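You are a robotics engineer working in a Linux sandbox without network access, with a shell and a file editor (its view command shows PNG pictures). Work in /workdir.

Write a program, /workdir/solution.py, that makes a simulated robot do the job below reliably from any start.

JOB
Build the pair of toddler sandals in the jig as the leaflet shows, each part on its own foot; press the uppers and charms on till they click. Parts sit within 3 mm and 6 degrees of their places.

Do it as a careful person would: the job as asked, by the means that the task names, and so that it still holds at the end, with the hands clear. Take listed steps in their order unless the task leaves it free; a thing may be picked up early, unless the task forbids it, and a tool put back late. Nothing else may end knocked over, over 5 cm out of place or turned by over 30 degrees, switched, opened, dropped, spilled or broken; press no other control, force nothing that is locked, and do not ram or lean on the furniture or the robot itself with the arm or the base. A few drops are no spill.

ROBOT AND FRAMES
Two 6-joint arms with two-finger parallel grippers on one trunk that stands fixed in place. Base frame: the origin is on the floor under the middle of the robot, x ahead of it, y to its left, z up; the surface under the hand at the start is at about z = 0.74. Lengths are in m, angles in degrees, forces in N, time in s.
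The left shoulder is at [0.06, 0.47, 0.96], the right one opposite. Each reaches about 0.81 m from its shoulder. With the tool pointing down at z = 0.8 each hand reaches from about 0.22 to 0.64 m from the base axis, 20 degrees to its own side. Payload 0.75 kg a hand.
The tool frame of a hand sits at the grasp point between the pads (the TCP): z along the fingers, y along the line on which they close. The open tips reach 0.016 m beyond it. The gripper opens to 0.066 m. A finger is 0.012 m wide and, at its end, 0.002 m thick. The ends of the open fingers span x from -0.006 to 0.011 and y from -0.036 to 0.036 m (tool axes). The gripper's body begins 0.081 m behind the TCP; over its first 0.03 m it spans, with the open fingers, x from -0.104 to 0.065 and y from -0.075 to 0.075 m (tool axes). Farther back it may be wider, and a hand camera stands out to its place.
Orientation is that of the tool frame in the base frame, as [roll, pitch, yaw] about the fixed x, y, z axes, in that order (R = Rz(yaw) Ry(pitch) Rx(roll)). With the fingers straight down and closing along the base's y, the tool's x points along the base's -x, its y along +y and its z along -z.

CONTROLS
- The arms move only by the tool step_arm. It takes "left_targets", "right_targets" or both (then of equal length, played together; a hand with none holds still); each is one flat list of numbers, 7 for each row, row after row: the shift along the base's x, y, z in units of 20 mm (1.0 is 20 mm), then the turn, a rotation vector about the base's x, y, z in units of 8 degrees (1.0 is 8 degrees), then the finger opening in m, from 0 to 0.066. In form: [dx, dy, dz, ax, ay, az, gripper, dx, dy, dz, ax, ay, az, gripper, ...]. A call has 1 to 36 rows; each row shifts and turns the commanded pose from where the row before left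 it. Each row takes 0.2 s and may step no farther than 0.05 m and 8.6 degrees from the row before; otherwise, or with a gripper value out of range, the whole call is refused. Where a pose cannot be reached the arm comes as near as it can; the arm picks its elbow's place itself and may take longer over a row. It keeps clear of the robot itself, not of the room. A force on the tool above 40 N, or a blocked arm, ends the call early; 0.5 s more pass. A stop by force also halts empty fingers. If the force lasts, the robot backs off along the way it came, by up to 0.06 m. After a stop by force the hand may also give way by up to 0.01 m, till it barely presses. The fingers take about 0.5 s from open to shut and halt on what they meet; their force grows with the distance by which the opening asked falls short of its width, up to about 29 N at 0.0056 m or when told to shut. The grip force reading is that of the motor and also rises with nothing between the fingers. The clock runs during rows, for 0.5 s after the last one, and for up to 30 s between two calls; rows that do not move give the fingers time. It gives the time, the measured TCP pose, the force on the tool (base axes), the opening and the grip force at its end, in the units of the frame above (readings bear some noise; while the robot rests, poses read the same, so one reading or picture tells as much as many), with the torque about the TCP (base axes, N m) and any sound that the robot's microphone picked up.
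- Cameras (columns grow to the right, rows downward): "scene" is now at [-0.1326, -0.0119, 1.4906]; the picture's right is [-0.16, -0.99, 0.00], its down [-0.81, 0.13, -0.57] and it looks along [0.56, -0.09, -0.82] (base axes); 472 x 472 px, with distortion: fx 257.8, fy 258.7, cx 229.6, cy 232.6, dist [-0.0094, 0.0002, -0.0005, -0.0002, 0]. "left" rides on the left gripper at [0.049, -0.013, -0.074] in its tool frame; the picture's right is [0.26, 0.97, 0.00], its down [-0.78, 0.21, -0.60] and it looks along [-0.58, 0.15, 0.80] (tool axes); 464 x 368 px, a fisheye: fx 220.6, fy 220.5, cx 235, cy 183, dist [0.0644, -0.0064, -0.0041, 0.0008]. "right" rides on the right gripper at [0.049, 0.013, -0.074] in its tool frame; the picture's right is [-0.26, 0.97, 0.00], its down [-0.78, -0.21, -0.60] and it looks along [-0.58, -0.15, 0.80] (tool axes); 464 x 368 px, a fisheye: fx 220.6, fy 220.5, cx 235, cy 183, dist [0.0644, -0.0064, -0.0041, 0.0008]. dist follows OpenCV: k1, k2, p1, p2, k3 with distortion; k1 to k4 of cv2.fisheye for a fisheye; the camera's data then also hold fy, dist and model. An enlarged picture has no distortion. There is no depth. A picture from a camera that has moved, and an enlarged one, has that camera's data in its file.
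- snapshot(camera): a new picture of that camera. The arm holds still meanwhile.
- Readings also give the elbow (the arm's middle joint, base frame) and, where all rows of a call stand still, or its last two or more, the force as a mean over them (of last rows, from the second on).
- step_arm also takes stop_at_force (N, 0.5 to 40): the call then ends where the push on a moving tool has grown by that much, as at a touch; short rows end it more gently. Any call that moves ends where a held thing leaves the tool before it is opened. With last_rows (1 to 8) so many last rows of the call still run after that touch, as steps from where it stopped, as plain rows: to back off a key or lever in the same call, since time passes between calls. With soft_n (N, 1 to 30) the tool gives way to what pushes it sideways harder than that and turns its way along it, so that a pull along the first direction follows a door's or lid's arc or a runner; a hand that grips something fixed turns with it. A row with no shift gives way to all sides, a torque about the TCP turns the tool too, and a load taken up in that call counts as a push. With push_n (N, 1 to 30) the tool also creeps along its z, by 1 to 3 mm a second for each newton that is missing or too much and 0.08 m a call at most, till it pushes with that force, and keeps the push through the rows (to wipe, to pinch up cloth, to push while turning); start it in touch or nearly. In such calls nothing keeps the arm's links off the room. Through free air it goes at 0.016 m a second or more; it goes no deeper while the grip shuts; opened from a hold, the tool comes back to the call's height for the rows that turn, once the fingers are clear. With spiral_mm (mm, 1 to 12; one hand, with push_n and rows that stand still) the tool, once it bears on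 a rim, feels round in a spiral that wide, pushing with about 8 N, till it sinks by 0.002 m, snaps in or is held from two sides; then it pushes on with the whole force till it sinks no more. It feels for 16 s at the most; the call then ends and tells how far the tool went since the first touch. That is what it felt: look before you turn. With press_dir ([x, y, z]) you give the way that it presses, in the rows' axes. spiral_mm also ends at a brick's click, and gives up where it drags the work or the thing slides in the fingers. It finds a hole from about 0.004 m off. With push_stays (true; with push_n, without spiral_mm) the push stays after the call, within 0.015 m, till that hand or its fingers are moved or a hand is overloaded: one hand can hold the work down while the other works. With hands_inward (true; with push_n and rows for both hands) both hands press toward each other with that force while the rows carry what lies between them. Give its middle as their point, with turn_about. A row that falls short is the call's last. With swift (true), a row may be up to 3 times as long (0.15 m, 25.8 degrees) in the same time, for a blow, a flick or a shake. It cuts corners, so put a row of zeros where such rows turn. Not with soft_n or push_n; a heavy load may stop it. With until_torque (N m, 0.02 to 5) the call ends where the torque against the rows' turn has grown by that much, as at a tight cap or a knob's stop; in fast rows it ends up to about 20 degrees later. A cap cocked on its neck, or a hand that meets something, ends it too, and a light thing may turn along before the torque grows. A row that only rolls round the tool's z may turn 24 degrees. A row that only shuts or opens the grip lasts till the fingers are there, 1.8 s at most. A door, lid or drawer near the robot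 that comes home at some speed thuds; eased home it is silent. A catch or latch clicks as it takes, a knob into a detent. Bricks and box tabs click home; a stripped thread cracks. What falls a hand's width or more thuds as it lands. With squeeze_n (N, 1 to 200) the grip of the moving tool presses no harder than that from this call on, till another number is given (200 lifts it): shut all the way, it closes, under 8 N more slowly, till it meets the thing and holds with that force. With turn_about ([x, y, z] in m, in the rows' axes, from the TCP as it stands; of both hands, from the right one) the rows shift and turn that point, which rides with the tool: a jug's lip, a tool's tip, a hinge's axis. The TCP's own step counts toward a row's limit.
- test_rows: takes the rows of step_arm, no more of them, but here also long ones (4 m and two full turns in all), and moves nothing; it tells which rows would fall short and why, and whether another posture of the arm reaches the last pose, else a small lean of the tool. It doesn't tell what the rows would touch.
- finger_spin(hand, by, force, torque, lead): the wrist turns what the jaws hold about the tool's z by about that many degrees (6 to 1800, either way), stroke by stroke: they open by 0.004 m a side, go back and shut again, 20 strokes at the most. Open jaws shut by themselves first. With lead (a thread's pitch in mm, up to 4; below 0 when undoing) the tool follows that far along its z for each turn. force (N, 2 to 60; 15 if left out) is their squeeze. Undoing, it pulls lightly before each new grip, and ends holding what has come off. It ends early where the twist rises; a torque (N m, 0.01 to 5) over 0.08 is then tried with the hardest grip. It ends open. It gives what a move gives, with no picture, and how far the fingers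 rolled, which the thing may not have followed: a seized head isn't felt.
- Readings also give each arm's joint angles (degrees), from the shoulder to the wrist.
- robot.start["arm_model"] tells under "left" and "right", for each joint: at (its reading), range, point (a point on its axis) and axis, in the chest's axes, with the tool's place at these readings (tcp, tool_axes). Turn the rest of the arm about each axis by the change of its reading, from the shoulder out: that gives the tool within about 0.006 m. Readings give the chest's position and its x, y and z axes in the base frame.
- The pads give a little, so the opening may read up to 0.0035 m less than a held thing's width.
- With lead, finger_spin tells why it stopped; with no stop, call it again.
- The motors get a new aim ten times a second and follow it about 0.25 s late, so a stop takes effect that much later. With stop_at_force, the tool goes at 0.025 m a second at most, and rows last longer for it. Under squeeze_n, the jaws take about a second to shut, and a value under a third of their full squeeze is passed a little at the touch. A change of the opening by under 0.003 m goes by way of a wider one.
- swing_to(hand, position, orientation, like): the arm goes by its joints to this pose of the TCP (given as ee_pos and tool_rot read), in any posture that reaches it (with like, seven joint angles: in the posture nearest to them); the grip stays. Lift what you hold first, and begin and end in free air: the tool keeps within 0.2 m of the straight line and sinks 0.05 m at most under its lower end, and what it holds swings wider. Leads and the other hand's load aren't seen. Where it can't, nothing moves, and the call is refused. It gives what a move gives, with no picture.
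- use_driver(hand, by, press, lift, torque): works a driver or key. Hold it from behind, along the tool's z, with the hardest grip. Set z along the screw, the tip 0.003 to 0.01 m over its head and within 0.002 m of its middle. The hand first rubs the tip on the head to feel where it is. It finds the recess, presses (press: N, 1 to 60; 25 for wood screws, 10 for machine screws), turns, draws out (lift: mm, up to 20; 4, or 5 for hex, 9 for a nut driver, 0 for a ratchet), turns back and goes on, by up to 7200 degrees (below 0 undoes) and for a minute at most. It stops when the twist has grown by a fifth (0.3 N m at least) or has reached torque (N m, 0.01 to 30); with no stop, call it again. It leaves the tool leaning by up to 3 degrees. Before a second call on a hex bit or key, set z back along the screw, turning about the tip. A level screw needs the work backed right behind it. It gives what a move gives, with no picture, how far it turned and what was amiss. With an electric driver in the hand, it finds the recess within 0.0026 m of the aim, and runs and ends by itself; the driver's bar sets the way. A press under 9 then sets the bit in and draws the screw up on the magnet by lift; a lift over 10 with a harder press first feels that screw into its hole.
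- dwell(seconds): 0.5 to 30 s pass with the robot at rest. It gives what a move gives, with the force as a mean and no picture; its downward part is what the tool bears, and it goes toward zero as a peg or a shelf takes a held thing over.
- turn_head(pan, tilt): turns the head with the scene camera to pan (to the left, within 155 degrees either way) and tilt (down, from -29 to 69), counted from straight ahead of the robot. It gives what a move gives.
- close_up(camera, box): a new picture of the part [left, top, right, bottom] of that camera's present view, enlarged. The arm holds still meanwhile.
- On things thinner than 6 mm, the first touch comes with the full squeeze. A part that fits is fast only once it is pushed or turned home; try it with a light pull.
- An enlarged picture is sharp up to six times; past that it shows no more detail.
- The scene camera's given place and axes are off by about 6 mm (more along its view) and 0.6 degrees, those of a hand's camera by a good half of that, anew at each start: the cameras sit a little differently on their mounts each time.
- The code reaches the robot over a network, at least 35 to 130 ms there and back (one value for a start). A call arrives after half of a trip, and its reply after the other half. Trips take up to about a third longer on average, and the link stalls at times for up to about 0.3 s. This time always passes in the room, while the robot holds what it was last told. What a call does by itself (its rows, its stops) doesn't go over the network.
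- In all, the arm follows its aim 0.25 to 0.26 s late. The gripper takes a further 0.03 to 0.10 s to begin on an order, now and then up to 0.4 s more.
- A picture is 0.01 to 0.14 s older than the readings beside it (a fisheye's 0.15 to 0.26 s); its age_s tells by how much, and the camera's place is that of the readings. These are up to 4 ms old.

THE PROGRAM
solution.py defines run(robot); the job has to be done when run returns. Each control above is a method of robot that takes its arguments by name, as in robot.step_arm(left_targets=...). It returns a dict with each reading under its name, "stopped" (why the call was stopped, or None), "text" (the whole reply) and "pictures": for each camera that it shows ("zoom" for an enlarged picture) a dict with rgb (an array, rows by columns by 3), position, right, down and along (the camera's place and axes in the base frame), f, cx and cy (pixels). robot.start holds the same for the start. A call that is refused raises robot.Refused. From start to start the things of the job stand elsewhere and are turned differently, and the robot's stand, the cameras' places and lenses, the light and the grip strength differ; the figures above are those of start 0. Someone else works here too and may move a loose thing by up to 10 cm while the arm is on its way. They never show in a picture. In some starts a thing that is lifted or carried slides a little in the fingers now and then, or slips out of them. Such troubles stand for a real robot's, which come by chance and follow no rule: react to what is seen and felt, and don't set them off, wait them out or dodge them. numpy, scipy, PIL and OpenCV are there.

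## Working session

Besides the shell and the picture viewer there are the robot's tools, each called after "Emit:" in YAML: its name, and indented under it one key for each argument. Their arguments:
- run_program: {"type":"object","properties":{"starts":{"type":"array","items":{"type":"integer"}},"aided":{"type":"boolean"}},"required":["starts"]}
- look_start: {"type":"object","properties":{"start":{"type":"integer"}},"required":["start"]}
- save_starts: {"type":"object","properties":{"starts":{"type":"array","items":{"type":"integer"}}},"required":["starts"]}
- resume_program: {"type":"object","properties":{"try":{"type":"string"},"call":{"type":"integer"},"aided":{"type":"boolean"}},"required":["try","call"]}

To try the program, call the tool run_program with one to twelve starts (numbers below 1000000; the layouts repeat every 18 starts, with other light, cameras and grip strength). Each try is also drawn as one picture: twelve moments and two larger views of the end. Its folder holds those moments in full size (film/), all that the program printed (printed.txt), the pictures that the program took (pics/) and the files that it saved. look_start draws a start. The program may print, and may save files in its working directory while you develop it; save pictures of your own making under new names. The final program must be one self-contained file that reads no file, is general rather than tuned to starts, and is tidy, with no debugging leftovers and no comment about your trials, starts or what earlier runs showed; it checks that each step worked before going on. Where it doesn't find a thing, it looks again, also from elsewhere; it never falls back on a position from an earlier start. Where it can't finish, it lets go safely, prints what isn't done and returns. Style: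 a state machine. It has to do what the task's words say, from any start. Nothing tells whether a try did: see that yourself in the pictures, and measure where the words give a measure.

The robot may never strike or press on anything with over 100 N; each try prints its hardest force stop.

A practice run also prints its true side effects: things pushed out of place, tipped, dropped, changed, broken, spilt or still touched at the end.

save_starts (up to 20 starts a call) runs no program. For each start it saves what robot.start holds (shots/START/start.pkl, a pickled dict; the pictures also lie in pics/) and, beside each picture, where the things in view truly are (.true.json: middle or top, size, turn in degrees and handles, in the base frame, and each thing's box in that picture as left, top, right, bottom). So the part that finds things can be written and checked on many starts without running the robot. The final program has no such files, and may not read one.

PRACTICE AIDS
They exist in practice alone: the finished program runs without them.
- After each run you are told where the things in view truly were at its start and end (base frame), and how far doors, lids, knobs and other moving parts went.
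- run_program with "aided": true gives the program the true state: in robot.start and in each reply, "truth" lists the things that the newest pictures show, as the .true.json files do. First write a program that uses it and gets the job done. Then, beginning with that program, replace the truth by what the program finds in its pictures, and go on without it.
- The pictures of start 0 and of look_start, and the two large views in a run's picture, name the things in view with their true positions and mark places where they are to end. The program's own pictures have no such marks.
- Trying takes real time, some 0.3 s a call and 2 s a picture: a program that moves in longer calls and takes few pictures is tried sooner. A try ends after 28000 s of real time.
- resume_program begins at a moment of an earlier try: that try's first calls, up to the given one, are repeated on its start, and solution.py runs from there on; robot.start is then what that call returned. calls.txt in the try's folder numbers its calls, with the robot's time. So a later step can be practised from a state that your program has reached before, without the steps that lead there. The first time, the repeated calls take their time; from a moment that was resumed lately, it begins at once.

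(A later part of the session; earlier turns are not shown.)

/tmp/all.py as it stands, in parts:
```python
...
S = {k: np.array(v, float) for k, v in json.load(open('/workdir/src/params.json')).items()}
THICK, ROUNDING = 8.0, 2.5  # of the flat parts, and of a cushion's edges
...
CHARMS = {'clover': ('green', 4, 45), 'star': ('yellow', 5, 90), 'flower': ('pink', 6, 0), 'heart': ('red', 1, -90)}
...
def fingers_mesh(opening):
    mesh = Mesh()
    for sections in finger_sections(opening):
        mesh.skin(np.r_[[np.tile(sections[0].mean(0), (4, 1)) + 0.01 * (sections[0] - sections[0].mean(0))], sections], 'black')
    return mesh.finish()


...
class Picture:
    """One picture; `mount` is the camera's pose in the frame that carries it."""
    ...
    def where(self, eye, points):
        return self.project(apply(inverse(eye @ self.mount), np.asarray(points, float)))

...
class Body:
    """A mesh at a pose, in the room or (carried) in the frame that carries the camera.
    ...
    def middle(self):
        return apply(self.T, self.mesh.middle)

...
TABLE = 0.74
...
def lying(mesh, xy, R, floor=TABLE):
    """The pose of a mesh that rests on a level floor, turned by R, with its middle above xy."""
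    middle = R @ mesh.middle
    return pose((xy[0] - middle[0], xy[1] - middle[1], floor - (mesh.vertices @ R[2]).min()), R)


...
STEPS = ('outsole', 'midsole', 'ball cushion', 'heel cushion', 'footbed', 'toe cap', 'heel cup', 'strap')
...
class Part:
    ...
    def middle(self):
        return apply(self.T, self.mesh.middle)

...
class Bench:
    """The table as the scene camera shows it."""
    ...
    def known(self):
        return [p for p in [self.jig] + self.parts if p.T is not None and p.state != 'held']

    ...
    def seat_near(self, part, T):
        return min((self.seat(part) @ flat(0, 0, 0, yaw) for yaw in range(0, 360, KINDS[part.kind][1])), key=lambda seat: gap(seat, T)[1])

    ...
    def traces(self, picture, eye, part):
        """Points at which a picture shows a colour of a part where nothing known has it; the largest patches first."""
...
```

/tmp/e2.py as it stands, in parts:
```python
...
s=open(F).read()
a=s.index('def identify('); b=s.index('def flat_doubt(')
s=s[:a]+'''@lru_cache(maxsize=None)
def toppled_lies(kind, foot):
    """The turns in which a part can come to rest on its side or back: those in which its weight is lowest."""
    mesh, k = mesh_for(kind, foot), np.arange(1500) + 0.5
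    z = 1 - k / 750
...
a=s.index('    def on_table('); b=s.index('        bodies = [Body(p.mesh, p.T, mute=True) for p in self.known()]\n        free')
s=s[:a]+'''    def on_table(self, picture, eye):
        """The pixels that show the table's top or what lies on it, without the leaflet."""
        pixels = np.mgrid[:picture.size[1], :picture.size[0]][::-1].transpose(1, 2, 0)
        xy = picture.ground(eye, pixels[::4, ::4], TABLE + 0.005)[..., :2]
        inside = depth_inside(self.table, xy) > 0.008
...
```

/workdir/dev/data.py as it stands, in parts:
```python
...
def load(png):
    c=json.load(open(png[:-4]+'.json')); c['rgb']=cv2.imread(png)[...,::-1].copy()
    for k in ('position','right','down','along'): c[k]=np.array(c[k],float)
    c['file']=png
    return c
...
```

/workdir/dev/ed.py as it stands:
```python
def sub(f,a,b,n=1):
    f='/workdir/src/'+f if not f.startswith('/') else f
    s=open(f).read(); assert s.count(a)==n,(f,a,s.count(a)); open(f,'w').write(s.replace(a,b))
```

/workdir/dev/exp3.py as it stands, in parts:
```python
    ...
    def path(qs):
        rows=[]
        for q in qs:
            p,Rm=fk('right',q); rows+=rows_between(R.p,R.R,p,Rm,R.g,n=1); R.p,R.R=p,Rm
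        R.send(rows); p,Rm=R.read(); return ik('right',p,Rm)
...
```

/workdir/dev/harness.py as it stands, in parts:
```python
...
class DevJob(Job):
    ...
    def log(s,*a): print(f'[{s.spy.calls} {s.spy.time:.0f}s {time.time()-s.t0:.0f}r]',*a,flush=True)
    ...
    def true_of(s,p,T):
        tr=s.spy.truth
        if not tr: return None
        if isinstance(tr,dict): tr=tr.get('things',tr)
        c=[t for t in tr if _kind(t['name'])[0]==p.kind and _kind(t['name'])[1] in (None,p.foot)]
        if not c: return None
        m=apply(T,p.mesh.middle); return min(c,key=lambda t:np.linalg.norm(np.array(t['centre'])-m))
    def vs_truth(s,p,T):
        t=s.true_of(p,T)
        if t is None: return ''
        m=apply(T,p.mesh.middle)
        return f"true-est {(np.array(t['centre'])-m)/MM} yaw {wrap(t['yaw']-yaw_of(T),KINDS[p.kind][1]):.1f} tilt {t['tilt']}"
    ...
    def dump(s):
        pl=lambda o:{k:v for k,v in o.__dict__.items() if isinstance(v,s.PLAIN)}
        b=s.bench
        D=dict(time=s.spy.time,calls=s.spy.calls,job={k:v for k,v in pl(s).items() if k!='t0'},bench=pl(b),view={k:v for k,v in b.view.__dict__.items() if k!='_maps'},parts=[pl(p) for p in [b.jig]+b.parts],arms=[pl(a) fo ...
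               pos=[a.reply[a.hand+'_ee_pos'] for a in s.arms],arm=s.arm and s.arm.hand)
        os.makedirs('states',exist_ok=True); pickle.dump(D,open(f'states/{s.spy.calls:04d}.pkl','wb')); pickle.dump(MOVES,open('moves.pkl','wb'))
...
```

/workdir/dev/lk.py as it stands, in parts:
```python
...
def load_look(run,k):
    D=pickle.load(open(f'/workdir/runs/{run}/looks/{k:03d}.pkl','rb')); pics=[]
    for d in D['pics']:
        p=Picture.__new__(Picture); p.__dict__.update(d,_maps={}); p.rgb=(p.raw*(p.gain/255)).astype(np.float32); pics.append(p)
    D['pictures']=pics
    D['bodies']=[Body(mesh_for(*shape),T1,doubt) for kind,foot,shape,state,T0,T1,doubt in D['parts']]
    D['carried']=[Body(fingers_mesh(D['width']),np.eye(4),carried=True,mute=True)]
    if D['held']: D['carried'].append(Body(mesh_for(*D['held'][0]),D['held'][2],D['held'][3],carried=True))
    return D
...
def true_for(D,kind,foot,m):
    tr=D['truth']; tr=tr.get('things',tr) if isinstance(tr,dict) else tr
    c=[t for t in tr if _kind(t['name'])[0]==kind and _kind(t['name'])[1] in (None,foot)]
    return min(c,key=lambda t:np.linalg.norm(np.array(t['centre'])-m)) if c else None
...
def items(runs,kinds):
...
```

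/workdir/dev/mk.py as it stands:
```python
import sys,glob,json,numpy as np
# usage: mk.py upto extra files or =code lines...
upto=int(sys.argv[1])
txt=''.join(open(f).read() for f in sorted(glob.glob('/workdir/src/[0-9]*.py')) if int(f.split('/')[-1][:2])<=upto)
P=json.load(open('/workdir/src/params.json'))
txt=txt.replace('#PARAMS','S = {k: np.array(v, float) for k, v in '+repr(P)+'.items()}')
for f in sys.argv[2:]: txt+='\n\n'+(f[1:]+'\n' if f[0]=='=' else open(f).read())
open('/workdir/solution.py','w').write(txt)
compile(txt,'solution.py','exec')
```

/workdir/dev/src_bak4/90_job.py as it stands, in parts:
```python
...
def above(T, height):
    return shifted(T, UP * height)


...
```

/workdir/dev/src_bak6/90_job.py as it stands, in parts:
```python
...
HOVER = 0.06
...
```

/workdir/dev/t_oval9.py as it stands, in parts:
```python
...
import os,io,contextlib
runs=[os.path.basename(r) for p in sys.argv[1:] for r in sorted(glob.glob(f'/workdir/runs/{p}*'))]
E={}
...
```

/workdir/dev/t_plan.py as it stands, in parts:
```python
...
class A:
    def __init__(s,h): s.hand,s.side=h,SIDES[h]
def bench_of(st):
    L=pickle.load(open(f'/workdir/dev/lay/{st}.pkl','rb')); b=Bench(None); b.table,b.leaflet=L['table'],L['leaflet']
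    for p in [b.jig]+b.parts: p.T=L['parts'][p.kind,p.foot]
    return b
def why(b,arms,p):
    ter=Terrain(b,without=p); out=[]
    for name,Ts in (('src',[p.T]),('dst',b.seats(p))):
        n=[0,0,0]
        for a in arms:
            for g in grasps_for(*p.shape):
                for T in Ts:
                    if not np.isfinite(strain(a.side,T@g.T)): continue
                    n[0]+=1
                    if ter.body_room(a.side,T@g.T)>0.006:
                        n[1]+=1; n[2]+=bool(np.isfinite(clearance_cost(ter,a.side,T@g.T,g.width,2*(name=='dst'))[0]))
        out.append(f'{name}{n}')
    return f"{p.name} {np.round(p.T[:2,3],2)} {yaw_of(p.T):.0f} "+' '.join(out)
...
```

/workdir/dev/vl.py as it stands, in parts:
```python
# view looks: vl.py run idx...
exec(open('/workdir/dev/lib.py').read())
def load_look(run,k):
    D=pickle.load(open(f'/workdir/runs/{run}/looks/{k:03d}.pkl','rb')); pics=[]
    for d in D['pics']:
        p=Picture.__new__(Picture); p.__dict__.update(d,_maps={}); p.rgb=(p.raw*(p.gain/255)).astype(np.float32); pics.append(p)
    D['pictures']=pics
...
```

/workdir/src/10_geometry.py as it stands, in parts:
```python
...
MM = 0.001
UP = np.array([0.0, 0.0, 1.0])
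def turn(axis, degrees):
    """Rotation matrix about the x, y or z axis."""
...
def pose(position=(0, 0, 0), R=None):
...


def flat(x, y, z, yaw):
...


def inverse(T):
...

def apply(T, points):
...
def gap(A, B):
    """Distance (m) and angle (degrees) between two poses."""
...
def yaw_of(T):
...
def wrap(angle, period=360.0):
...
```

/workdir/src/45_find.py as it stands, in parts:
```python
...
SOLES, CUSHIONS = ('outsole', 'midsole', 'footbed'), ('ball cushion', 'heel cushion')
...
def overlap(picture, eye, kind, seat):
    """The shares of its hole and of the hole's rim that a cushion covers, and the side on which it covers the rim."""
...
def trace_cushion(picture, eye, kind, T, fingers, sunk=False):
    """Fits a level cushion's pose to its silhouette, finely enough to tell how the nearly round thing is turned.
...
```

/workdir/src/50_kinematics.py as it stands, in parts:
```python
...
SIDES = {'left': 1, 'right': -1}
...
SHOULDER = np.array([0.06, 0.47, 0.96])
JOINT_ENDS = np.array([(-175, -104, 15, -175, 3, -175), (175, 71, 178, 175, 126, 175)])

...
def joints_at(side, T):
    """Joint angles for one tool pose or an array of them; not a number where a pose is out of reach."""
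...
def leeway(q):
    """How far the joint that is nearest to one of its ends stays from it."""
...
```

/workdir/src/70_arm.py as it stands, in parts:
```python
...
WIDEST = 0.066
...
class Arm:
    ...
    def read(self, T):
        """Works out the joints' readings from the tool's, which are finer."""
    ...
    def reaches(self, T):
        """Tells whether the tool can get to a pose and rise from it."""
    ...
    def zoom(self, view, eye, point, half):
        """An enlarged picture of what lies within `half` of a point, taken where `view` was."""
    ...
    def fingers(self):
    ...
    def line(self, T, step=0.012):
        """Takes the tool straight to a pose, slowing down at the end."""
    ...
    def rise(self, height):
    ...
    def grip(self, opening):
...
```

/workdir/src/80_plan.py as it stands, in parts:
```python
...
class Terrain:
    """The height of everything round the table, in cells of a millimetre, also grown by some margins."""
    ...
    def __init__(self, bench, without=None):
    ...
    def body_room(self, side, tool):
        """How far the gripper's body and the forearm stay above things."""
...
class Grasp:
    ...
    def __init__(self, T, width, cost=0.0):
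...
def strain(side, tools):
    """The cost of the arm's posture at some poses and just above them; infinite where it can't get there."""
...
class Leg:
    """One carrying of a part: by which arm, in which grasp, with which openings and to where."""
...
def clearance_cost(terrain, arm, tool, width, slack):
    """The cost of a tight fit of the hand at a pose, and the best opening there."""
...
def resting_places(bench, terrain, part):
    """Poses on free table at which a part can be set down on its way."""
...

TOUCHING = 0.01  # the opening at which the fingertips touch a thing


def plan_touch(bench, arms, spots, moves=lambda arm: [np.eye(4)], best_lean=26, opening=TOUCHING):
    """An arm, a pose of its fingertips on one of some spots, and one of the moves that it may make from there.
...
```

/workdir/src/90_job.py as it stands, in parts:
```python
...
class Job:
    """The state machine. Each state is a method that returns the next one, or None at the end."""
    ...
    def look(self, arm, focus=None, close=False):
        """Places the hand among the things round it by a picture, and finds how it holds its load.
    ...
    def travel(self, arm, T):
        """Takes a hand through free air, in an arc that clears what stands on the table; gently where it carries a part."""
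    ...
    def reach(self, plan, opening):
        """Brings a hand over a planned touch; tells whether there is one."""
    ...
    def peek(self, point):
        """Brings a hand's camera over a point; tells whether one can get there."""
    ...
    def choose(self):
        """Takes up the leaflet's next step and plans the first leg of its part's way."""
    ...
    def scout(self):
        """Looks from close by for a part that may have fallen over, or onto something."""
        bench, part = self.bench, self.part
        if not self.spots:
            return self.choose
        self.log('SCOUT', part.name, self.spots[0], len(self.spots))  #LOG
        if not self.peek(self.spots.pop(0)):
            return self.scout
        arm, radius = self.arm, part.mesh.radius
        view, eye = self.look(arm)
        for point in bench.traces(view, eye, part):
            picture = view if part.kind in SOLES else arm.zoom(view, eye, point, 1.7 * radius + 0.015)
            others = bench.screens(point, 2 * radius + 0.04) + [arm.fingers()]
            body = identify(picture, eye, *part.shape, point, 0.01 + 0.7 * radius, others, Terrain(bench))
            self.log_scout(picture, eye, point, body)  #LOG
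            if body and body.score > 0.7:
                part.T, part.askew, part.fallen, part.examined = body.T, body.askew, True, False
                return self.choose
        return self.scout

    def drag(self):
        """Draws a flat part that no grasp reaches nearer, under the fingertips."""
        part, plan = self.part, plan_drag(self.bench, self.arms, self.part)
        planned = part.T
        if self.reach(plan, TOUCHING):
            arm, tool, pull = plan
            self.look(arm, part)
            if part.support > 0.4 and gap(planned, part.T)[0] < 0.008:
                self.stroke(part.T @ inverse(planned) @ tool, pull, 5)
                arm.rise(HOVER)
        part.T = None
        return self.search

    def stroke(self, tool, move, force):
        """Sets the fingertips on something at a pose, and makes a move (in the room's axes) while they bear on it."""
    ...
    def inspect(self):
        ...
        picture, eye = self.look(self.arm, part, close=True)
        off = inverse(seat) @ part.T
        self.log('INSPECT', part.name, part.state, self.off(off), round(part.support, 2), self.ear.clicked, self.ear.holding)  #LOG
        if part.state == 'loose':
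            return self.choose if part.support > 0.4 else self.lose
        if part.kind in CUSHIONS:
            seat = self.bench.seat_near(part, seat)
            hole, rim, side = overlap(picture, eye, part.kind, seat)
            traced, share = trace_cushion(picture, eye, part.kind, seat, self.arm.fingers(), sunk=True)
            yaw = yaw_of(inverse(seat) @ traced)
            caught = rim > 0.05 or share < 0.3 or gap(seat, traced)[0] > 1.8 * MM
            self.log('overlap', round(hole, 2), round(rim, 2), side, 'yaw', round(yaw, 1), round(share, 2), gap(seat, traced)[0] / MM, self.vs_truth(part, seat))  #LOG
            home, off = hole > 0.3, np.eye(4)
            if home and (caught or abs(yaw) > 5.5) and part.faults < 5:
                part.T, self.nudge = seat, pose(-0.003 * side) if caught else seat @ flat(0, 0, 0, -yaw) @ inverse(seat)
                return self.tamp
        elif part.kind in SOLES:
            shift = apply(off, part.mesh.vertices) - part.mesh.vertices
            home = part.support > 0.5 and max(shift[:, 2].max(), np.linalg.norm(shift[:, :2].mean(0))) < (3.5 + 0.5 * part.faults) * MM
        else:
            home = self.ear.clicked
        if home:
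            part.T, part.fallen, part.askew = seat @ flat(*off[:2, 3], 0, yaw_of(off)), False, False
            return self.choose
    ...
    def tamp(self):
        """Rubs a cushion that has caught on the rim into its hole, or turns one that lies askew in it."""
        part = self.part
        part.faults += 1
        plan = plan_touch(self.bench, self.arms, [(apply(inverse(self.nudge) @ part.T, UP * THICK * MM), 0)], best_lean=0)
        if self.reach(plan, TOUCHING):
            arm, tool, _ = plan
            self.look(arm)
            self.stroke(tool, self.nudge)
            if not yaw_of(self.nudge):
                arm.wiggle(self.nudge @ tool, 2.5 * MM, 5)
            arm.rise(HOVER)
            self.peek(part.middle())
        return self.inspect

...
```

```bash
cd /workdir; python3 - <<'E'
exec(open('dev/ed.py').read())
sub('50_kinematics.py','(175, 71, 178','(175, 72, 178')
sub('90_job.py','''            traced, share = trace_cushion(picture, eye, part.kind, seat, self.arm.fingers(), sunk=True)
            yaw = yaw_of(inverse(seat) @ traced)
''','''            traced, share = trace_sunk(picture, eye, part.kind, seat, self.arm.fingers())
            yaw = wrap(yaw_of(inverse(seat) @ traced), 180)
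''')
sub('90_job.py','''            if home and (caught or abs(yaw) > 5.5) and part.faults < 5:
                part.T, self.nudge = seat, pose(-0.003 * side) if caught else seat @ flat(0, 0, 0, -yaw) @ inverse(seat)
''','''            if home and (caught or abs(yaw) > 4.5) and part.faults < 12:
                twist_back = seat @ flat(0, 0, 0, np.clip(-yaw, -35, 35)) @ inverse(seat)
                part.T, self.nudge = seat, pose(-0.003 * side) if caught else twist_back
''')
sub('90_job.py','''        plan = plan_touch(self.bench, self.arms, [(apply(inverse(self.nudge) @ part.T, UP * THICK * MM), 0)], best_lean=0)
        if self.reach(plan, TOUCHING):
            arm, tool, _ = plan
            self.look(arm)
            self.stroke(tool, self.nudge)
            if not yaw_of(self.nudge):
''','''        twisting = bool(yaw_of(self.nudge))
        opening = TWISTING[part.kind] if twisting else TOUCHING
        top = apply(inverse(self.nudge) @ part.T, UP * THICK * MM)
        plan = plan_touch(self.bench, self.arms, [(top, 0)], lambda arm: [self.nudge], 0, opening)
        if self.reach(plan, opening):
            arm, tool, _ = plan
            self.look(arm)
            self.stroke(tool, self.nudge, TWIST_FORCE if twisting else 5)
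            if not twisting:
''')
sub('80_plan.py','''TOUCHING = 0.01  # the opening at which the fingertips touch a thing
''','''TOUCHING = 0.01  # the opening at which the fingertips touch a thing
TWISTING = {'ball cushion': 0.018, 'heel cushion': 0.014}  # and that at which they turn a cushion in its hole
TWIST_FORCE = 10
''')
sub('90_job.py','''        view, eye = self.look(arm)
        for point in bench.traces(view, eye, part):
            picture = view if part.kind in SOLES else arm.zoom(view, eye, point, 1.7 * radius + 0.015)
''','''        view, eye = self.look(arm)
        for point in bench.traces(view, eye, part):
            picture = view if part.kind in SOLES else arm.zoom(view, eye, point, 1.7 * radius + 0.015)
            if part.kind in CUSHIONS and part.faults < 12 and self.found_in_hole(picture, eye, point):
                return self.inspect if self.peek(self.part.middle()) else self.choose
''')
sub('90_job.py','''    def drag(self):''','''    def found_in_hole(self, picture, eye, point):
        """Tells whether the lost cushion has fallen into its own hole, or into that of its twin, whose place it then takes."""
        part = self.part
        for twin in self.bench.parts:
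            seat = self.bench.seat(twin) if twin.kind == part.kind and twin.state == 'loose' else None
            if seat is not None and np.linalg.norm((point - seat[:3, 3])[:2]) < 0.04 and overlap(picture, eye, part.kind, seat)[0] > 0.6:
                part.T, part.fallen = twin.T, twin.fallen
                twin.T, twin.state, twin.last_seen, self.part = seat, 'placed', seat[:3, 3], twin
                return True
        return False

    def drag(self):''')
open('src/45_find.py','a').write('''

def trace_sunk(picture, eye, kind, seat, fingers):
    """Traces a cushion in its hole, however it is turned there."""
    fits = [trace_cushion(picture, eye, kind, seat @ flat(0, 0, 0, yaw), fingers, sunk=True) for yaw in (0, -55, 55)]
    return max(fits, key=lambda found: found[1] + 0.05 * (found is fits[0]))
''')
sub('/workdir/dev/t_plan.py',"    def __init__(s,h): s.hand,s.side=h,SIDES[h]\n","    def __init__(s,h): s.hand,s.side=h,SIDES[h]\n    def reaches(s,T): return all(leeway(joints_at(s.side,above(T,h))+(0,DQ,0,0,0,0))>2.5 for h in (0,HOVER))\nDQ=0\n")
sub('/workdir/dev/t_plan.py',"clearance_cost(ter,a.side,","clearance_cost(ter,a,")
E
tail -c 600 src/45_find.py; cat > /tmp/t.py <<'E'
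exec(open('/workdir/dev/lk.py').read())
for f in sorted(glob.glob('/workdir/runs/025_start15/scouts/*.pkl'))[:4]:
    D=pickle.load(open(f,'rb')); p=Picture.__new__(Picture); p.__dict__.update(D['pic'],_maps={}); p.rgb=(p.raw*(p.gain/255)).astype(np.float32)
    b=Bench(None)
    for kind,foot,state,T in D['known']:
        q=b.jig if kind=='jig' else b.part(kind,foot); q.T,q.state=T,state
    seat=b.seat(b.part('heel cushion','R')); F=Body(fingers_mesh(D['width']),np.eye(4),carried=True,mute=True)
    T,share=trace_sunk(p,D['eye'],'heel cushion',seat,F)
    print(overlap(p,D['eye'],'heel cushion',seat),D['point']-seat[:3,3],yaw_of(inverse(seat)@T),share,gap(seat,T)[0],true_for(D,'heel cushion','R',seat[:3,3])['yaw'],yaw_of(seat))
E
python3 /tmp/t.py | grep -v trace
```

```text
0.001 * np.eye(4), slopes.T @ (trust * misses))
        T = T @ flat(*step[:2] * MM, 0, np.degrees(step[3]))
    print('      trace', step[2], weight @ (np.abs(misses - slopes @ step) < 0.1) / len(loop))  #LOG
    return T, weight @ (np.abs(misses - slopes @ step) < 0.1) / len(loop)


def trace_sunk(picture, eye, kind, seat, fingers):
    """Traces a cushion in its hole, however it is turned there."""
    fits = [trace_cushion(picture, eye, kind, seat @ flat(0, 0, 0, yaw), fingers, sunk=True) for yaw in (0, -55, 55)]
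    return max(fits, key=lambda found: found[1] + 0.05 * (found is fits[0]))
(np.float64(1.0), np.float64(0.10416666666666667), array([-0.16, -0.99,  0.  ])) [-0.   -0.   -0.01] 23.256208639280413 0.46337417 0.0008717783159346711 -66.0 -90.26776057725628
(np.float64(1.0), np.float64(0.14583333333333334), array([-0.3 , -0.95,  0.  ])) [-0.   -0.   -0.01] 23.18390041057483 0.45646104 0.000899229857345446 -66.0 -90.05851012572457
(np.float64(1.0), np.float64(0.020833333333333332), array([-0.15, -0.99,  0.  ])) [-0.   -0.   -0.01] 23.09291790463923 0.48543242 0.0007926954861311545 -66.0 -89.95297746714583
(np.float64(1.0), np.float64(0.0), array([0., 0., 0.])) [-0.   -0.   -0.01] 23.451616117895174 0.4628619 0.0007262702767656384 -66.0 -89.90892591312624
```

```bash
cd /workdir; cat > dev/t_rim3.py <<'E'
exec(open('/workdir/dev/lk.py').read())
import os
runs=[os.path.basename(r) for p in sys.argv[1:] for r in sorted(glob.glob(f'/workdir/runs/{p}*'))]
for run,k,D,B,kind,foot,st in items(runs,CUSHIONS):
    if not D['truth'] or st!='placed': continue
    t=true_for(D,kind,foot,apply(B.T,B.mesh.middle)); p=D['pictures'][-1]
    ms=[q for q in D['parts'] if q[0]=='midsole' and q[1]==foot][0]; m=1 if foot=='L' else -1; H=S[kind.replace('cushion','hole')]
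    seat=ms[5]@pose(np.array([m*H[0],H[1],0])*MM)
    T,share=trace_sunk(p,D['eye'],kind,seat,D['carried'][0])
    print(run,k,kind[:4],'tilt',t['tilt'],np.round(overlap(p,D['eye'],kind,seat)[:2],2),'share %.2f off %.1f yaw %.1f true %.1f'%(share,gap(seat,T)[0]/MM,wrap(yaw_of(inverse(seat)@T),180),wrap(t['yaw']-yaw_of(seat),180)))
E
python3 dev/t_rim3.py 015 020 024 025 2>&1 | grep -v trace | cut -c4- | awk '{a[NR]=$0} END{for(i=1;i<=NR;i+=2) printf "%-80s | %s\n",a[i],a[i+1]}'
```

```text
_start0 23 ball tilt 22 [0.71 0.23] share 0.51 off 1.8 yaw -38.3 true -0.8       | _start0 32 heel tilt 0 [1. 0.] share 0.63 off 0.8 yaw 1.4 true 1.4
_start1 27 ball tilt 0 [1. 0.] share 0.65 off 0.5 yaw 2.2 true 0.1               | _start1 39 heel tilt 22 [1.   0.17] share 0.65 off 0.4 yaw 12.0 true -3.6
_start3 23 ball tilt 0 [1. 0.] share 0.62 off 0.6 yaw 0.1 true -0.1              | _start3 28 heel tilt 0 [1. 0.] share 0.56 off 0.8 yaw -1.5 true -0.5
_start6 35 ball tilt 0 [1. 0.] share 0.77 off 0.8 yaw 3.2 true 2.4               | _start6 40 heel tilt 0 [1. 0.] share 0.64 off 0.9 yaw 0.2 true -0.1
_start2 38 ball tilt 0 [1. 0.] share 0.87 off 0.6 yaw -0.8 true -0.8             | _start2 43 ball tilt 0 [1. 0.] share 0.69 off 0.7 yaw -4.4 true -2.8
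_start2 48 heel tilt 0 [1. 0.] share 0.53 off 0.6 yaw 4.1 true 1.9               | _start2 68 heel tilt 0 [1. 0.] share 0.65 off 0.5 yaw -1.9 true -3.9
_start4 38 ball tilt 0 [1. 0.] share 0.65 off 0.9 yaw -1.5 true 2.1              | _start4 44 ball tilt 0 [1. 0.] share 0.86 off 0.4 yaw -4.6 true -4.8
_start4 49 heel tilt 0 [1. 0.] share 0.66 off 0.7 yaw -1.5 true -1.2             | _start4 54 heel tilt 0 [1. 0.] share 0.59 off 0.6 yaw 0.3 true 1.1
_start5 33 ball tilt 0 [1. 0.] share 0.68 off 0.9 yaw 1.3 true 1.1               | _start5 38 ball tilt 0 [1. 0.] share 0.59 off 0.6 yaw -1.5 true 0.8
_start5 43 heel tilt 0 [1. 0.] share 0.66 off 1.0 yaw 0.8 true 0.2               | _start5 48 heel tilt 0 [1. 0.] share 0.69 off 0.6 yaw -0.5 true -0.2
_start7 34 ball tilt 0 [1. 0.] share 0.70 off 0.7 yaw 3.4 true 0.9               | _start7 39 ball tilt 0 [1. 0.] share 0.61 off 0.6 yaw 1.6 true 0.9
_start7 47 heel tilt 0 [1. 0.] share 0.76 off 0.7 yaw 1.9 true 0.7               | _start7 52 heel tilt 0 [1. 0.] share 0.62 off 0.8 yaw 0.6 true -0.8
_start10 36 ball tilt 0 [1. 0.] share 0.64 off 0.9 yaw -5.3 true -4.2            | _start10 41 ball tilt 0 [1. 0.] share 0.58 off 0.9 yaw -1.1 true -2.3
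_start10 49 heel tilt 0 [1. 0.] share 0.54 off 0.4 yaw -9.7 true -8.6            | _start10 55 heel tilt 0 [1. 0.] share 0.59 off 0.6 yaw 3.8 true 3.2
_start11 101 ball tilt 0 [1. 0.] share 0.73 off 0.6 yaw -4.5 true -2.0           | _start11 107 ball tilt 0 [1. 0.] share 0.83 off 0.9 yaw -0.9 true -0.4
_start11 112 heel tilt 0 [1. 0.] share 0.55 off 0.7 yaw -1.2 true -1.8           | _start11 117 heel tilt 0 [1. 0.] share 0.52 off 1.1 yaw -2.1 true -2.5
_start8 40 ball tilt 0 [1. 0.] share 0.79 off 0.8 yaw -2.6 true -0.3             | _start8 46 ball tilt 0 [1. 0.] share 0.70 off 0.7 yaw -0.3 true -0.9
_start8 51 heel tilt 0 [1. 0.] share 0.64 off 1.1 yaw 0.5 true -1.2              | _start8 57 heel tilt 0 [1. 0.] share 0.66 off 0.7 yaw 4.9 true 3.1
_start9 38 ball tilt 0 [1. 0.] share 0.73 off 0.3 yaw 0.8 true -0.1              | _start9 44 ball tilt 0 [1. 0.] share 0.90 off 0.7 yaw 1.5 true -0.1
_start9 49 heel tilt 0 [1. 0.] share 0.46 off 0.6 yaw -15.9 true -13.5           | _start9 54 heel tilt 0 [1. 0.] share 0.49 off 0.8 yaw -1.9 true -0.6
_start12 43 ball tilt 0 [1. 0.] share 0.60 off 0.8 yaw -5.3 true -6.6            | _start12 49 ball tilt 0 [1. 0.] share 0.72 off 0.7 yaw 1.3 true 0.2
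_start13 33 ball tilt 0 [1. 0.] share 0.80 off 0.6 yaw -12.4 true -12.6          | _start13 35 ball tilt 0 [1. 0.] share 0.79 off 0.5 yaw -10.6 true -11.6
_start13 37 ball tilt 0 [1. 0.] share 0.79 off 0.6 yaw -9.5 true -10.7           | _start13 39 ball tilt 0 [1. 0.] share 0.69 off 0.7 yaw -9.3 true -9.6
_start13 41 ball tilt 0 [1. 0.] share 0.70 off 0.6 yaw -8.5 true -8.7            | _start13 43 ball tilt 0 [1. 0.] share 0.70 off 0.7 yaw -8.6 true -8.6
_start13 49 ball tilt 0 [0.88 0.  ] share 0.69 off 0.2 yaw 0.8 true 0.9          | _start13 55 heel tilt 0 [1. 0.] share 0.44 off 0.9 yaw 5.6 true 1.1
_start13 57 heel tilt 0 [1. 0.] share 0.51 off 0.7 yaw 0.6 true -2.0             | _start13 63 heel tilt 0 [1. 0.] share 0.53 off 0.4 yaw 13.1 true 12.5
_start13 65 heel tilt 0 [1. 0.] share 0.56 off 0.5 yaw 9.0 true 8.5              | _start13 67 heel tilt 0 [1. 0.] share 0.61 off 0.4 yaw 4.0 true 3.5
_start14 35 ball tilt 0 [1. 0.] share 0.76 off 0.6 yaw -14.3 true -14.1          | _start14 37 ball tilt 0 [1. 0.] share 0.80 off 0.1 yaw -11.6 true -13.0
_start14 39 ball tilt 0 [1. 0.] share 0.70 off 0.1 yaw -10.0 true -10.9          | _start14 41 ball tilt 0 [1. 0.] share 0.66 off 0.4 yaw -7.7 true -10.0
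_start14 43 ball tilt 0 [1. 0.] share 0.62 off 0.9 yaw -7.3 true -8.9            | _start14 45 ball tilt 0 [1. 0.] share 0.57 off 0.7 yaw -5.9 true -7.7
_start14 51 ball tilt 0 [1. 0.] share 0.60 off 0.3 yaw 2.7 true 2.5              | _start14 57 heel tilt 0 [1. 0.] share 0.55 off 0.6 yaw 2.9 true 2.1
_start14 63 heel tilt 0 [1. 0.] share 0.55 off 0.9 yaw 8.2 true 9.0              | _start14 65 heel tilt 0 [1. 0.] share 0.53 off 0.9 yaw 5.9 true 5.8
_start14 67 heel tilt 0 [1. 0.] share 0.54 off 0.8 yaw 4.8 true 3.5              | _start15 38 ball tilt 0 [1. 0.] share 0.83 off 0.7 yaw -13.4 true -13.8
_start15 40 ball tilt 0 [1. 0.] share 0.63 off 0.9 yaw -10.6 true -12.7          | _start15 42 ball tilt 0 [1. 0.] share 0.64 off 1.0 yaw -10.2 true -11.7
_start15 44 ball tilt 0 [1. 0.] share 0.68 off 1.1 yaw -11.0 true -11.7          | _start15 46 ball tilt 0 [1. 0.] share 0.68 off 1.1 yaw -9.5 true -9.7
_start15 48 ball tilt 0 [1. 0.] share 0.72 off 1.0 yaw -8.8 true -9.7            | _start15 54 ball tilt 0 [1. 0.] share 0.71 off 0.8 yaw -3.6 true -1.2
_start15 64 heel tilt 0 [1. 0.] share 0.63 off 0.3 yaw 2.4 true 1.7              | 
```

```bash
cd /workdir; python3 - <<'E'
exec(open('dev/ed.py').read())
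sub('90_job.py','''                part.T, self.nudge = seat, pose(-0.003 * side) if caught else twist_back
''','''                twisting = abs(yaw) > 4.5 and (not caught or part.faults % 2)  # one that is wedged askew looks much like one that has caught
                part.T, self.nudge = seat, twist_back if twisting else pose(-0.003 * side)
''')
E
cat > dev/exp_drop.py <<'E'
_seat=Bench.seat
def nominal(b,part):
    keep={p:p.T for p in b.parts}
    for p in b.parts:
        if p.state!='placed' and p is not part and p.foot==part.foot and (STEPS+tuple(CHARMS)).index(p.kind)<(STEPS+tuple(CHARMS)).index(part.kind): p.T=_seat(b,p)
    T=_seat(b,part)
    for p in b.parts: p.T=keep[p]
    return T
def drive(s,state,stop,limit):
    t0=s.spy.time
    while state and not stop(state):
        if s.spy.time>t0+limit and not any(a.held for a in s.arms): s.log('TEST TIMEOUT'); return None
        try: state=state()
        except (Mishap,s.robot.Refused) as m: print('stopped:',m); state=s.recover
    return state
def first(s,part):
    s.bench.parts=sorted(s.bench.parts,key=lambda p:(p is not part,(STEPS+tuple(CHARMS)).index(p.kind)))
def put(s,kind,foot):
    part=s.bench.part(kind,foot); first(s,part)
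    drive(s,s.choose,lambda st:st==s.choose and part.state=='placed',400); return part
def twists(s,part,combos):
    global TWIST_FORCE
    sign=1
    for opening,force in combos:
        TWISTING[part.kind],TWIST_FORCE=opening,force; s.part=part
        seat=s.bench.seat_near(part,part.T); t=s.true_of(part,seat); y0=wrap(t['yaw']-yaw_of(seat),180) if t else 0
        a=-14*(np.sign(y0) or 1)
        part.T,s.nudge=seat,seat@flat(0,0,0,a)@inverse(seat)
        drive(s,s.tamp,lambda st:st==s.inspect,100); s.look(s.arm,part,close=True); part.T=seat
        t=s.true_of(part,seat); y1=wrap(t['yaw']-yaw_of(seat),180) if t else np.nan
        s.log('TWIST',part.kind,opening,force,'asked',a,'from %.1f to %.1f share %.2f'%(y0,y1,(y1-y0)/a))
def topple(s,kind,foot,swing,height,where=None,axis='y'):
    part=s.bench.part(kind,foot); first(s,part); s.log('TEST',part.name,swing,height,where)
    if drive(s,s.choose,lambda st:st==s.carry,200) is None: return
    arm,b=s.arm,s.bench; ter=Terrain(b)
    spots=resting_places(b,ter,b.part('heel cup','L'))[:,:3,3] if where is None else [b.jig.T[:3,3]*(1,1,0)+(where[0],where[1],TABLE+0.025)]
    options=[]
    for xy in np.unique(np.round(spots,2),axis=0):
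        room=min(np.linalg.norm((p.middle()-xy)[:2])-p.mesh.radius for p in b.known())
        for yaw in range(0,360,30):
          for sg in (1,-1):
            R=turn('z',yaw)@inverse(arm.hold)[:3,:3]@turn(axis,sg*swing)@arm.hold[:3,:3]
            tool=lying(part.mesh,xy,R,xy[2]+height)@inverse(arm.hold); c=strain(arm.side,tool)
            if np.isfinite(c) and abs(xy[1])<0.45 and xy[0]>0.3: options.append((c-20*min(room,0.08),tool))
    for _,tool in sorted(options,key=lambda o:o[0]):
        if ter.body_room(arm.side,tool)>0.015 and arm.reaches(tool): break
    else: s.log('no drop pose'); tool=arm.tool()
    s.travel(arm,above(tool,0.03)); arm.line(tool); arm.grip(WIDEST); arm.held=None
    part.state,part.fallen,part.T,part.last_seen='loose',True,None,tool[:3,3]; arm.rise(HOVER); s.look(arm)
    t=s.true_of(part,tool); s.log('DROPPED',part.name,t and (t['centre'],t['tilt']))
    st=drive(s,s.search,lambda st:st==s.carry and len(s.leg.route[0])==5 or st==s.finish or part.state=='placed',350)
    s.log('RESULT',part.name,st and st.__name__,part.T is not None and s.vs_truth(part,part.T))
    if st==s.carry:
        s.look(s.arm); s.log('   held as',s.vs_truth(part,s.arm.tool()@s.arm.hold))
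        s.leg=Leg(s.leg.arm,s.leg.grasp,s.leg.wide,s.leg.wide,part.T,False); s.leg.route=['back']
        drive(s,s.carry,lambda st:st==s.choose,100)
    elif part.T is None: part.state='placed'
def _c(s):
    if hasattr(s,'begun'): s.dump(); return Job.choose(s)
    s.begun=True; SCRIPT(s); return s.finish
DevJob.choose=_c
E
cat > dev/exp_a.py <<'E'
def SCRIPT(s):
    b=s.bench; foot='R' if b.part('outsole','R').T[0,3]<0.62 else 'L'; other='LR'[foot=='L']
    for k in ('outsole','midsole'): put(s,k,foot)
    twists(s,put(s,'ball cushion',foot),[(0.018,10),(0.018,5),(0.014,10),(0.021,10),(0.018,16)])
    twists(s,put(s,'heel cushion',foot),[(0.014,10),(0.014,5),(0.017,10)])
    Bench.seat=nominal
    topple(s,'heel cup','L',70,0.03)
    topple(s,'toe cap','R',70,0.03)
    topple(s,'strap','L',60,0.03)
    topple(s,'flower','R',65,0.05)
E
python3 dev/mk.py 99 dev/harness.py dev/exp_drop.py dev/exp_a.py
```

```text
(no output)
```

Emit:
run_program:
  starts: [16,17,0,1]
  aided: true

```text
start 16: the program ran to its end; ended at 1173 s after 650 calls; force stops 0; side effects: none; picture: runs/026_start16/film.png
truly, at the start (base frame, m): left outsole middle [0.491, 0.029, 0.755], turned -90.0 degrees; left midsole middle [0.569, -0.546, 0.744], turned 177.0 degrees; left footbed middle [0.523, 0.32, 0.744], turned 47.0 degrees; heel cushion middle [0.242, 0.09, 0.744], turned 60.0 degrees; ball cushion middle [0.451, 0.117, 0.744], turned 41.0 degrees; right outsole middle [0.368, -0.643, 0.755], turned 83.0 degrees; right midsole middle [0.573, 0.144, 0.744], turned -65.0 degrees; right footbed middle [0.461, -0.326, 0.744], turned -94.0 degrees; heel cushion middle [0.249, 0.005, 0.744], turned 125.0 degrees; ball cushion middle [0.281, -0.141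, 0.744], turned -157.0 degrees; left toe cap middle [0.284, -0.41, 0.757], turned 143.0 degrees; clover charm middle [0.425, -0.39, 0.744], turned -101.0 degrees; left instep strap middle [0.298, -0.071, 0.762], turned -18.0 degrees; star charm middle [0.258, 0.16, 0.744], turned 125.0 degrees; left heel cup middle [0.278, -0.314, 0.76], turned 178.0 degrees; right toe cap middle [0.326, 0.283, 0.757], turned 165.0 degrees
truly, at the end (base frame, m): left outsole middle [0.491, 0.029, 0.755], turned -90.0 degrees; left midsole middle [0.569, -0.546, 0.744], turned 177.0 degrees; left footbed middle [0.523, 0.32, 0.744], turned 47.0 degrees; heel cushion middle [0.406, -0.216, 0.762], turned -91.0 degrees; ball cushion middle [0.487, -0.218, 0.762], turned -99.0 degrees; right outsole middle [0.459, -0.217, 0.765], turned -91.0 degrees; right midsole middle [0.458, -0.217, 0.762], turned -91.0 degrees; right footbed middle [0.461, -0.326, 0.744], turned -94.0 degrees; heel cushion middle [0.249, 0.005, 0.744], turned 125.0 degrees; ball cushion middle [0.281, -0.141, 0.744], turned -157.0 degrees; left toe cap middle [0.284, -0.41, 0.757], turned 143.0 degrees; clover charm middle [0.425, -0.39, 0.744], turned -101.0 degrees; left instep strap middle [0.298, -0.071, 0.762], turned -18.0 degrees; star charm middle [0.258, 0.16, 0.744], turned 125.0 degrees; left heel cup middle [0.318, 0.143, 0.76], turned -32.0 degrees; right toe cap middle [0.379, 0.392, 0.749], turned 119.0 degrees
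Traceback (most recent call last):
  File "solution.py", line 2133, in choose
    self.part = part = self.come_undone() or next((p for p in self.bench.parts if p.state != 'placed'), None)
                       ~~~~~~~~~~~~~~~~^^
  File "solution.py", line 2090, in come_undone
    self.pressed_again.append(min(suspects, key=lambda p: np.linalg.norm((p.T[:3, 3] - near)[:2]) + 0.01 * p.small))
                              ~~~^^^^^^^^^^^^^^^^^^^^^^^^^^^^^^^^^^^^^^^^^^^^^^^^^^^^^^^^^^^^^^^^^^^^^^^^^^^^^^^^^^
  File "solution.py", line 2090, in <lambda>
    self.pressed_again.append(min(suspects, key=lambda p: np.linalg.norm((p.T[:3, 3] - near)[:2]) + 0.01 * p.small))
                                                                          ~~~^^^^^^^
TypeError: 'NoneType' object is not subscriptable
TypeError: 'NoneType' object is not subscriptable

start 17: the program ran to its end; ended at 950 s after 504 calls; force stops 0; side effects: sd cup l on the floor; picture: runs/026_start17/film.png
truly, at the start (base frame, m): left outsole middle [0.58, 0.166, 0.755], turned -80.0 degrees; left midsole middle [0.674, -0.306, 0.744], turned 90.0 degrees; left footbed middle [0.605, 0.419, 0.744], turned 178.0 degrees; heel cushion middle [0.373, 0.133, 0.744], turned -142.0 degrees; ball cushion middle [0.471, -0.191, 0.744], turned -1.0 degrees; right outsole middle [0.649, -0.438, 0.755], turned -125.0 degrees; right midsole middle [0.587, 0.284, 0.744], turned -86.0 degrees; right footbed middle [0.584, -0.191, 0.744], turned -96.0 degrees; heel cushion middle [0.484, -0.346, 0.744], turned 170.0 degrees; ball cushion middle [0.452, 0.158, 0.744], turned 72.0 degrees; left toe cap middle [0.517, -0.292, 0.757], turned -3.0 degrees; clover charm middle [0.376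, 0.067, 0.744], turned 15.0 degrees; left instep strap middle [0.487, 0.492, 0.762], turned -164.0 degrees; star charm middle [0.378, 0.37, 0.744], turned -116.0 degrees; left heel cup middle [0.355, -0.104, 0.76], turned 49.0 degrees; right toe cap middle [0.409, 0.46, 0.757], turned -72.0 degrees
truly, at the end (base frame, m): left outsole middle [0.56, 0.046, 0.765], turned -90.0 degrees; left midsole middle [0.561, 0.045, 0.762], turned -90.0 degrees; left footbed middle [0.605, 0.419, 0.744], turned 178.0 degrees; heel cushion middle [0.373, 0.133, 0.744], turned -142.0 degrees; ball cushion middle [0.589, 0.045, 0.762], turned 84.0 degrees; right outsole middle [0.649, -0.438, 0.755], turned -125.0 degrees; right midsole middle [0.587, 0.284, 0.744], turned -86.0 degrees; right footbed middle [0.584, -0.191, 0.744], turned -96.0 degrees; heel cushion middle [0.51, 0.046, 0.762], turned 82.0 degrees; ball cushion middle [0.452, 0.158, 0.744], turned 72.0 degrees; left toe cap middle [0.517, -0.292, 0.757], turned -3.0 degrees; clover charm middle [0.376, 0.067, 0.744], turned 15.0 degrees; left instep strap middle [0.487, 0.492, 0.762], turned -164.0 degrees; star charm middle [0.378, 0.37, 0.744], turned -116.0 degrees; right toe cap middle [0.409, 0.46, 0.757], turned -72.0 degrees; flower charm middle [0.434, 0.396, 0.744], turned -28.0 degrees
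Traceback (most recent call last):
  File "solution.py", line 2133, in choose
    self.part = part = self.come_undone() or next((p for p in self.bench.parts if p.state != 'placed'), None)
                       ~~~~~~~~~~~~~~~~^^
  File "solution.py", line 2090, in come_undone
    self.pressed_again.append(min(suspects, key=lambda p: np.linalg.norm((p.T[:3, 3] - near)[:2]) + 0.01 * p.small))
                              ~~~^^^^^^^^^^^^^^^^^^^^^^^^^^^^^^^^^^^^^^^^^^^^^^^^^^^^^^^^^^^^^^^^^^^^^^^^^^^^^^^^^^
  File "solution.py", line 2090, in <lambda>
    self.pressed_again.append(min(suspects, key=lambda p: np.linalg.norm((p.T[:3, 3] - near)[:2]) + 0.01 * p.small))
                                                                          ~~~^^^^^^^
TypeError: 'NoneType' object is not subscriptable
TypeError: 'NoneType' object is not subscriptable

start 0: the program ran to its end; ended at 1006 s after 552 calls; force stops 0; side effects: none; picture: runs/026_start0/film.png
truly, at the start (base frame, m): left outsole middle [0.469, 0.074, 0.755], turned -89.0 degrees; left midsole middle [0.458, -0.425, 0.744], turned -94.0 degrees; left footbed middle [0.44, 0.287, 0.744], turned -90.0 degrees; heel cushion middle [0.453, 0.195, 0.744], turned 61.0 degrees; ball cushion middle [0.297, -0.048, 0.744], turned -149.0 degrees; right outsole middle [0.365, -0.563, 0.755], turned -19.0 degrees; right midsole middle [0.615, 0.168, 0.744], turned 86.0 degrees; right footbed middle [0.48, -0.295, 0.744], turned -92.0 degrees; heel cushion middle [0.351, -0.284, 0.744], turned -2.0 degrees; ball cushion middle [0.311, 0.011, 0.744], turned 110.0 degrees; left toe cap middle [0.316, -0.428, 0.757], turned -82.0 degrees; clover charm middle [0.264, -0.447, 0.744], turned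 156.0 degrees; left instep strap middle [0.371, 0.41, 0.762], turned 98.0 degrees; star charm middle [0.264, 0.147, 0.744], turned -43.0 degrees; left heel cup middle [0.29, -0.292, 0.76], turned 110.0 degrees; right toe cap middle [0.276, 0.229, 0.757], turned 2.0 degrees
truly, at the end (base frame, m): left outsole middle [0.469, 0.074, 0.755], turned -89.0 degrees; left midsole middle [0.458, -0.425, 0.744], turned -94.0 degrees; left footbed middle [0.44, 0.287, 0.744], turned -90.0 degrees; heel cushion middle [0.453, 0.195, 0.744], turned 61.0 degrees; ball cushion middle [0.49, -0.166, 0.762], turned 86.0 degrees; right outsole middle [0.461, -0.166, 0.765], turned -90.0 degrees; right midsole middle [0.462, -0.166, 0.762], turned -90.0 degrees; right footbed middle [0.48, -0.295, 0.744], turned -92.0 degrees; heel cushion middle [0.411, -0.166, 0.762], turned -93.0 degrees; ball cushion middle [0.311, 0.011, 0.744], turned 110.0 degrees; left toe cap middle [0.316, -0.428, 0.757], turned -82.0 degrees; clover charm middle [0.264, -0.447, 0.744], turned 156.0 degrees; left instep strap middle [0.371, 0.41, 0.762], turned 98.0 degrees; star charm middle [0.264, 0.147, 0.744], turned -43.0 degrees; left heel cup middle [0.253, -0.206, 0.76], turned -130.0 degrees; right toe cap middle [0.208, 0.25, 0.75], turned 163.0 degrees
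Traceback (most recent call last):
  File "solution.py", line 2133, in choose
    self.part = part = self.come_undone() or next((p for p in self.bench.parts if p.state != 'placed'), None)
                       ~~~~~~~~~~~~~~~~^^
  File "solution.py", line 2090, in come_undone
    self.pressed_again.append(min(suspects, key=lambda p: np.linalg.norm((p.T[:3, 3] - near)[:2]) + 0.01 * p.small))
                              ~~~^^^^^^^^^^^^^^^^^^^^^^^^^^^^^^^^^^^^^^^^^^^^^^^^^^^^^^^^^^^^^^^^^^^^^^^^^^^^^^^^^^
  File "solution.py", line 2090, in <lambda>
    self.pressed_again.append(min(suspects, key=lambda p: np.linalg.norm((p.T[:3, 3] - near)[:2]) + 0.01 * p.small))
                                                                          ~~~^^^^^^^
TypeError: 'NoneType' object is not subscriptable
TypeError: 'NoneType' object is not subscriptable

start 1: the program ran to its end; ended at 1238 s after 707 calls; force stops 0; side effects: sd midsole l on the floor; picture: runs/026_start1/film.png
truly, at the start (base frame, m): left outsole middle [0.54, 0.175, 0.755], turned -90.0 degrees; left midsole middle [0.582, -0.308, 0.744], turned -109.0 degrees; left footbed middle [0.705, 0.406, 0.744], turned -160.0 degrees; heel cushion middle [0.432, 0.253, 0.744], turned 126.0 degrees; ball cushion middle [0.418, 0.143, 0.744], turned 52.0 degrees; right outsole middle [0.569, -0.432, 0.755], turned 95.0 degrees; right midsole middle [0.612, 0.269, 0.744], turned -88.0 degrees; right footbed middle [0.525, -0.181, 0.744], turned -96.0 degrees; heel cushion middle [0.332, -0.329, 0.744], turned -171.0 degrees; ball cushion middle [0.356, -0.154, 0.744], turned -59.0 degrees; left toe cap middle [0.389, -0.269, 0.757], turned -93.0 degrees; clover charm middle [0.359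, -0.425, 0.744], turned 4.0 degrees; left instep strap middle [0.3, 0.097, 0.762], turned -126.0 degrees; star charm middle [0.45, 0.448, 0.744], turned -146.0 degrees; left heel cup middle [0.35, -0.064, 0.76], turned -38.0 degrees; right toe cap middle [0.392, 0.341, 0.757], turned 50.0 degrees
truly, at the end (base frame, m): left outsole middle [0.509, 0.046, 0.765], turned -90.0 degrees; left midsole middle [0.115, -0.219, 0.046], turned 50.0 degrees; left footbed middle [0.705, 0.406, 0.744], turned -160.0 degrees; heel cushion middle [0.432, 0.253, 0.744], turned 126.0 degrees; ball cushion middle [0.537, -0.067, 0.762], turned -90.0 degrees; right outsole middle [0.509, -0.067, 0.765], turned -90.0 degrees; right midsole middle [0.509, -0.067, 0.762], turned -90.0 degrees; right footbed middle [0.525, -0.181, 0.744], turned -96.0 degrees; heel cushion middle [0.457, -0.068, 0.762], turned 89.0 degrees; ball cushion middle [0.356, -0.154, 0.744], turned -59.0 degrees; left toe cap middle [0.389, -0.269, 0.757], turned -93.0 degrees; clover charm middle [0.359, -0.425, 0.744], turned 4.0 degrees; left instep strap middle [0.3, 0.097, 0.762], turned -126.0 degrees; star charm middle [0.45, 0.448, 0.744], turned -146.0 degrees; left heel cup middle [0.341, 0.205, 0.76], turned 150.0 degrees; right toe cap middle [0.569, -0.066, 0.791], turned -89.0 degrees
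not done: left midsole, left ball cushion, left heel cushion, left footbed, right footbed, left toe cap, left heel cup, right heel cup, left strap, right strap, left clover, left star, right flower, right heart
```

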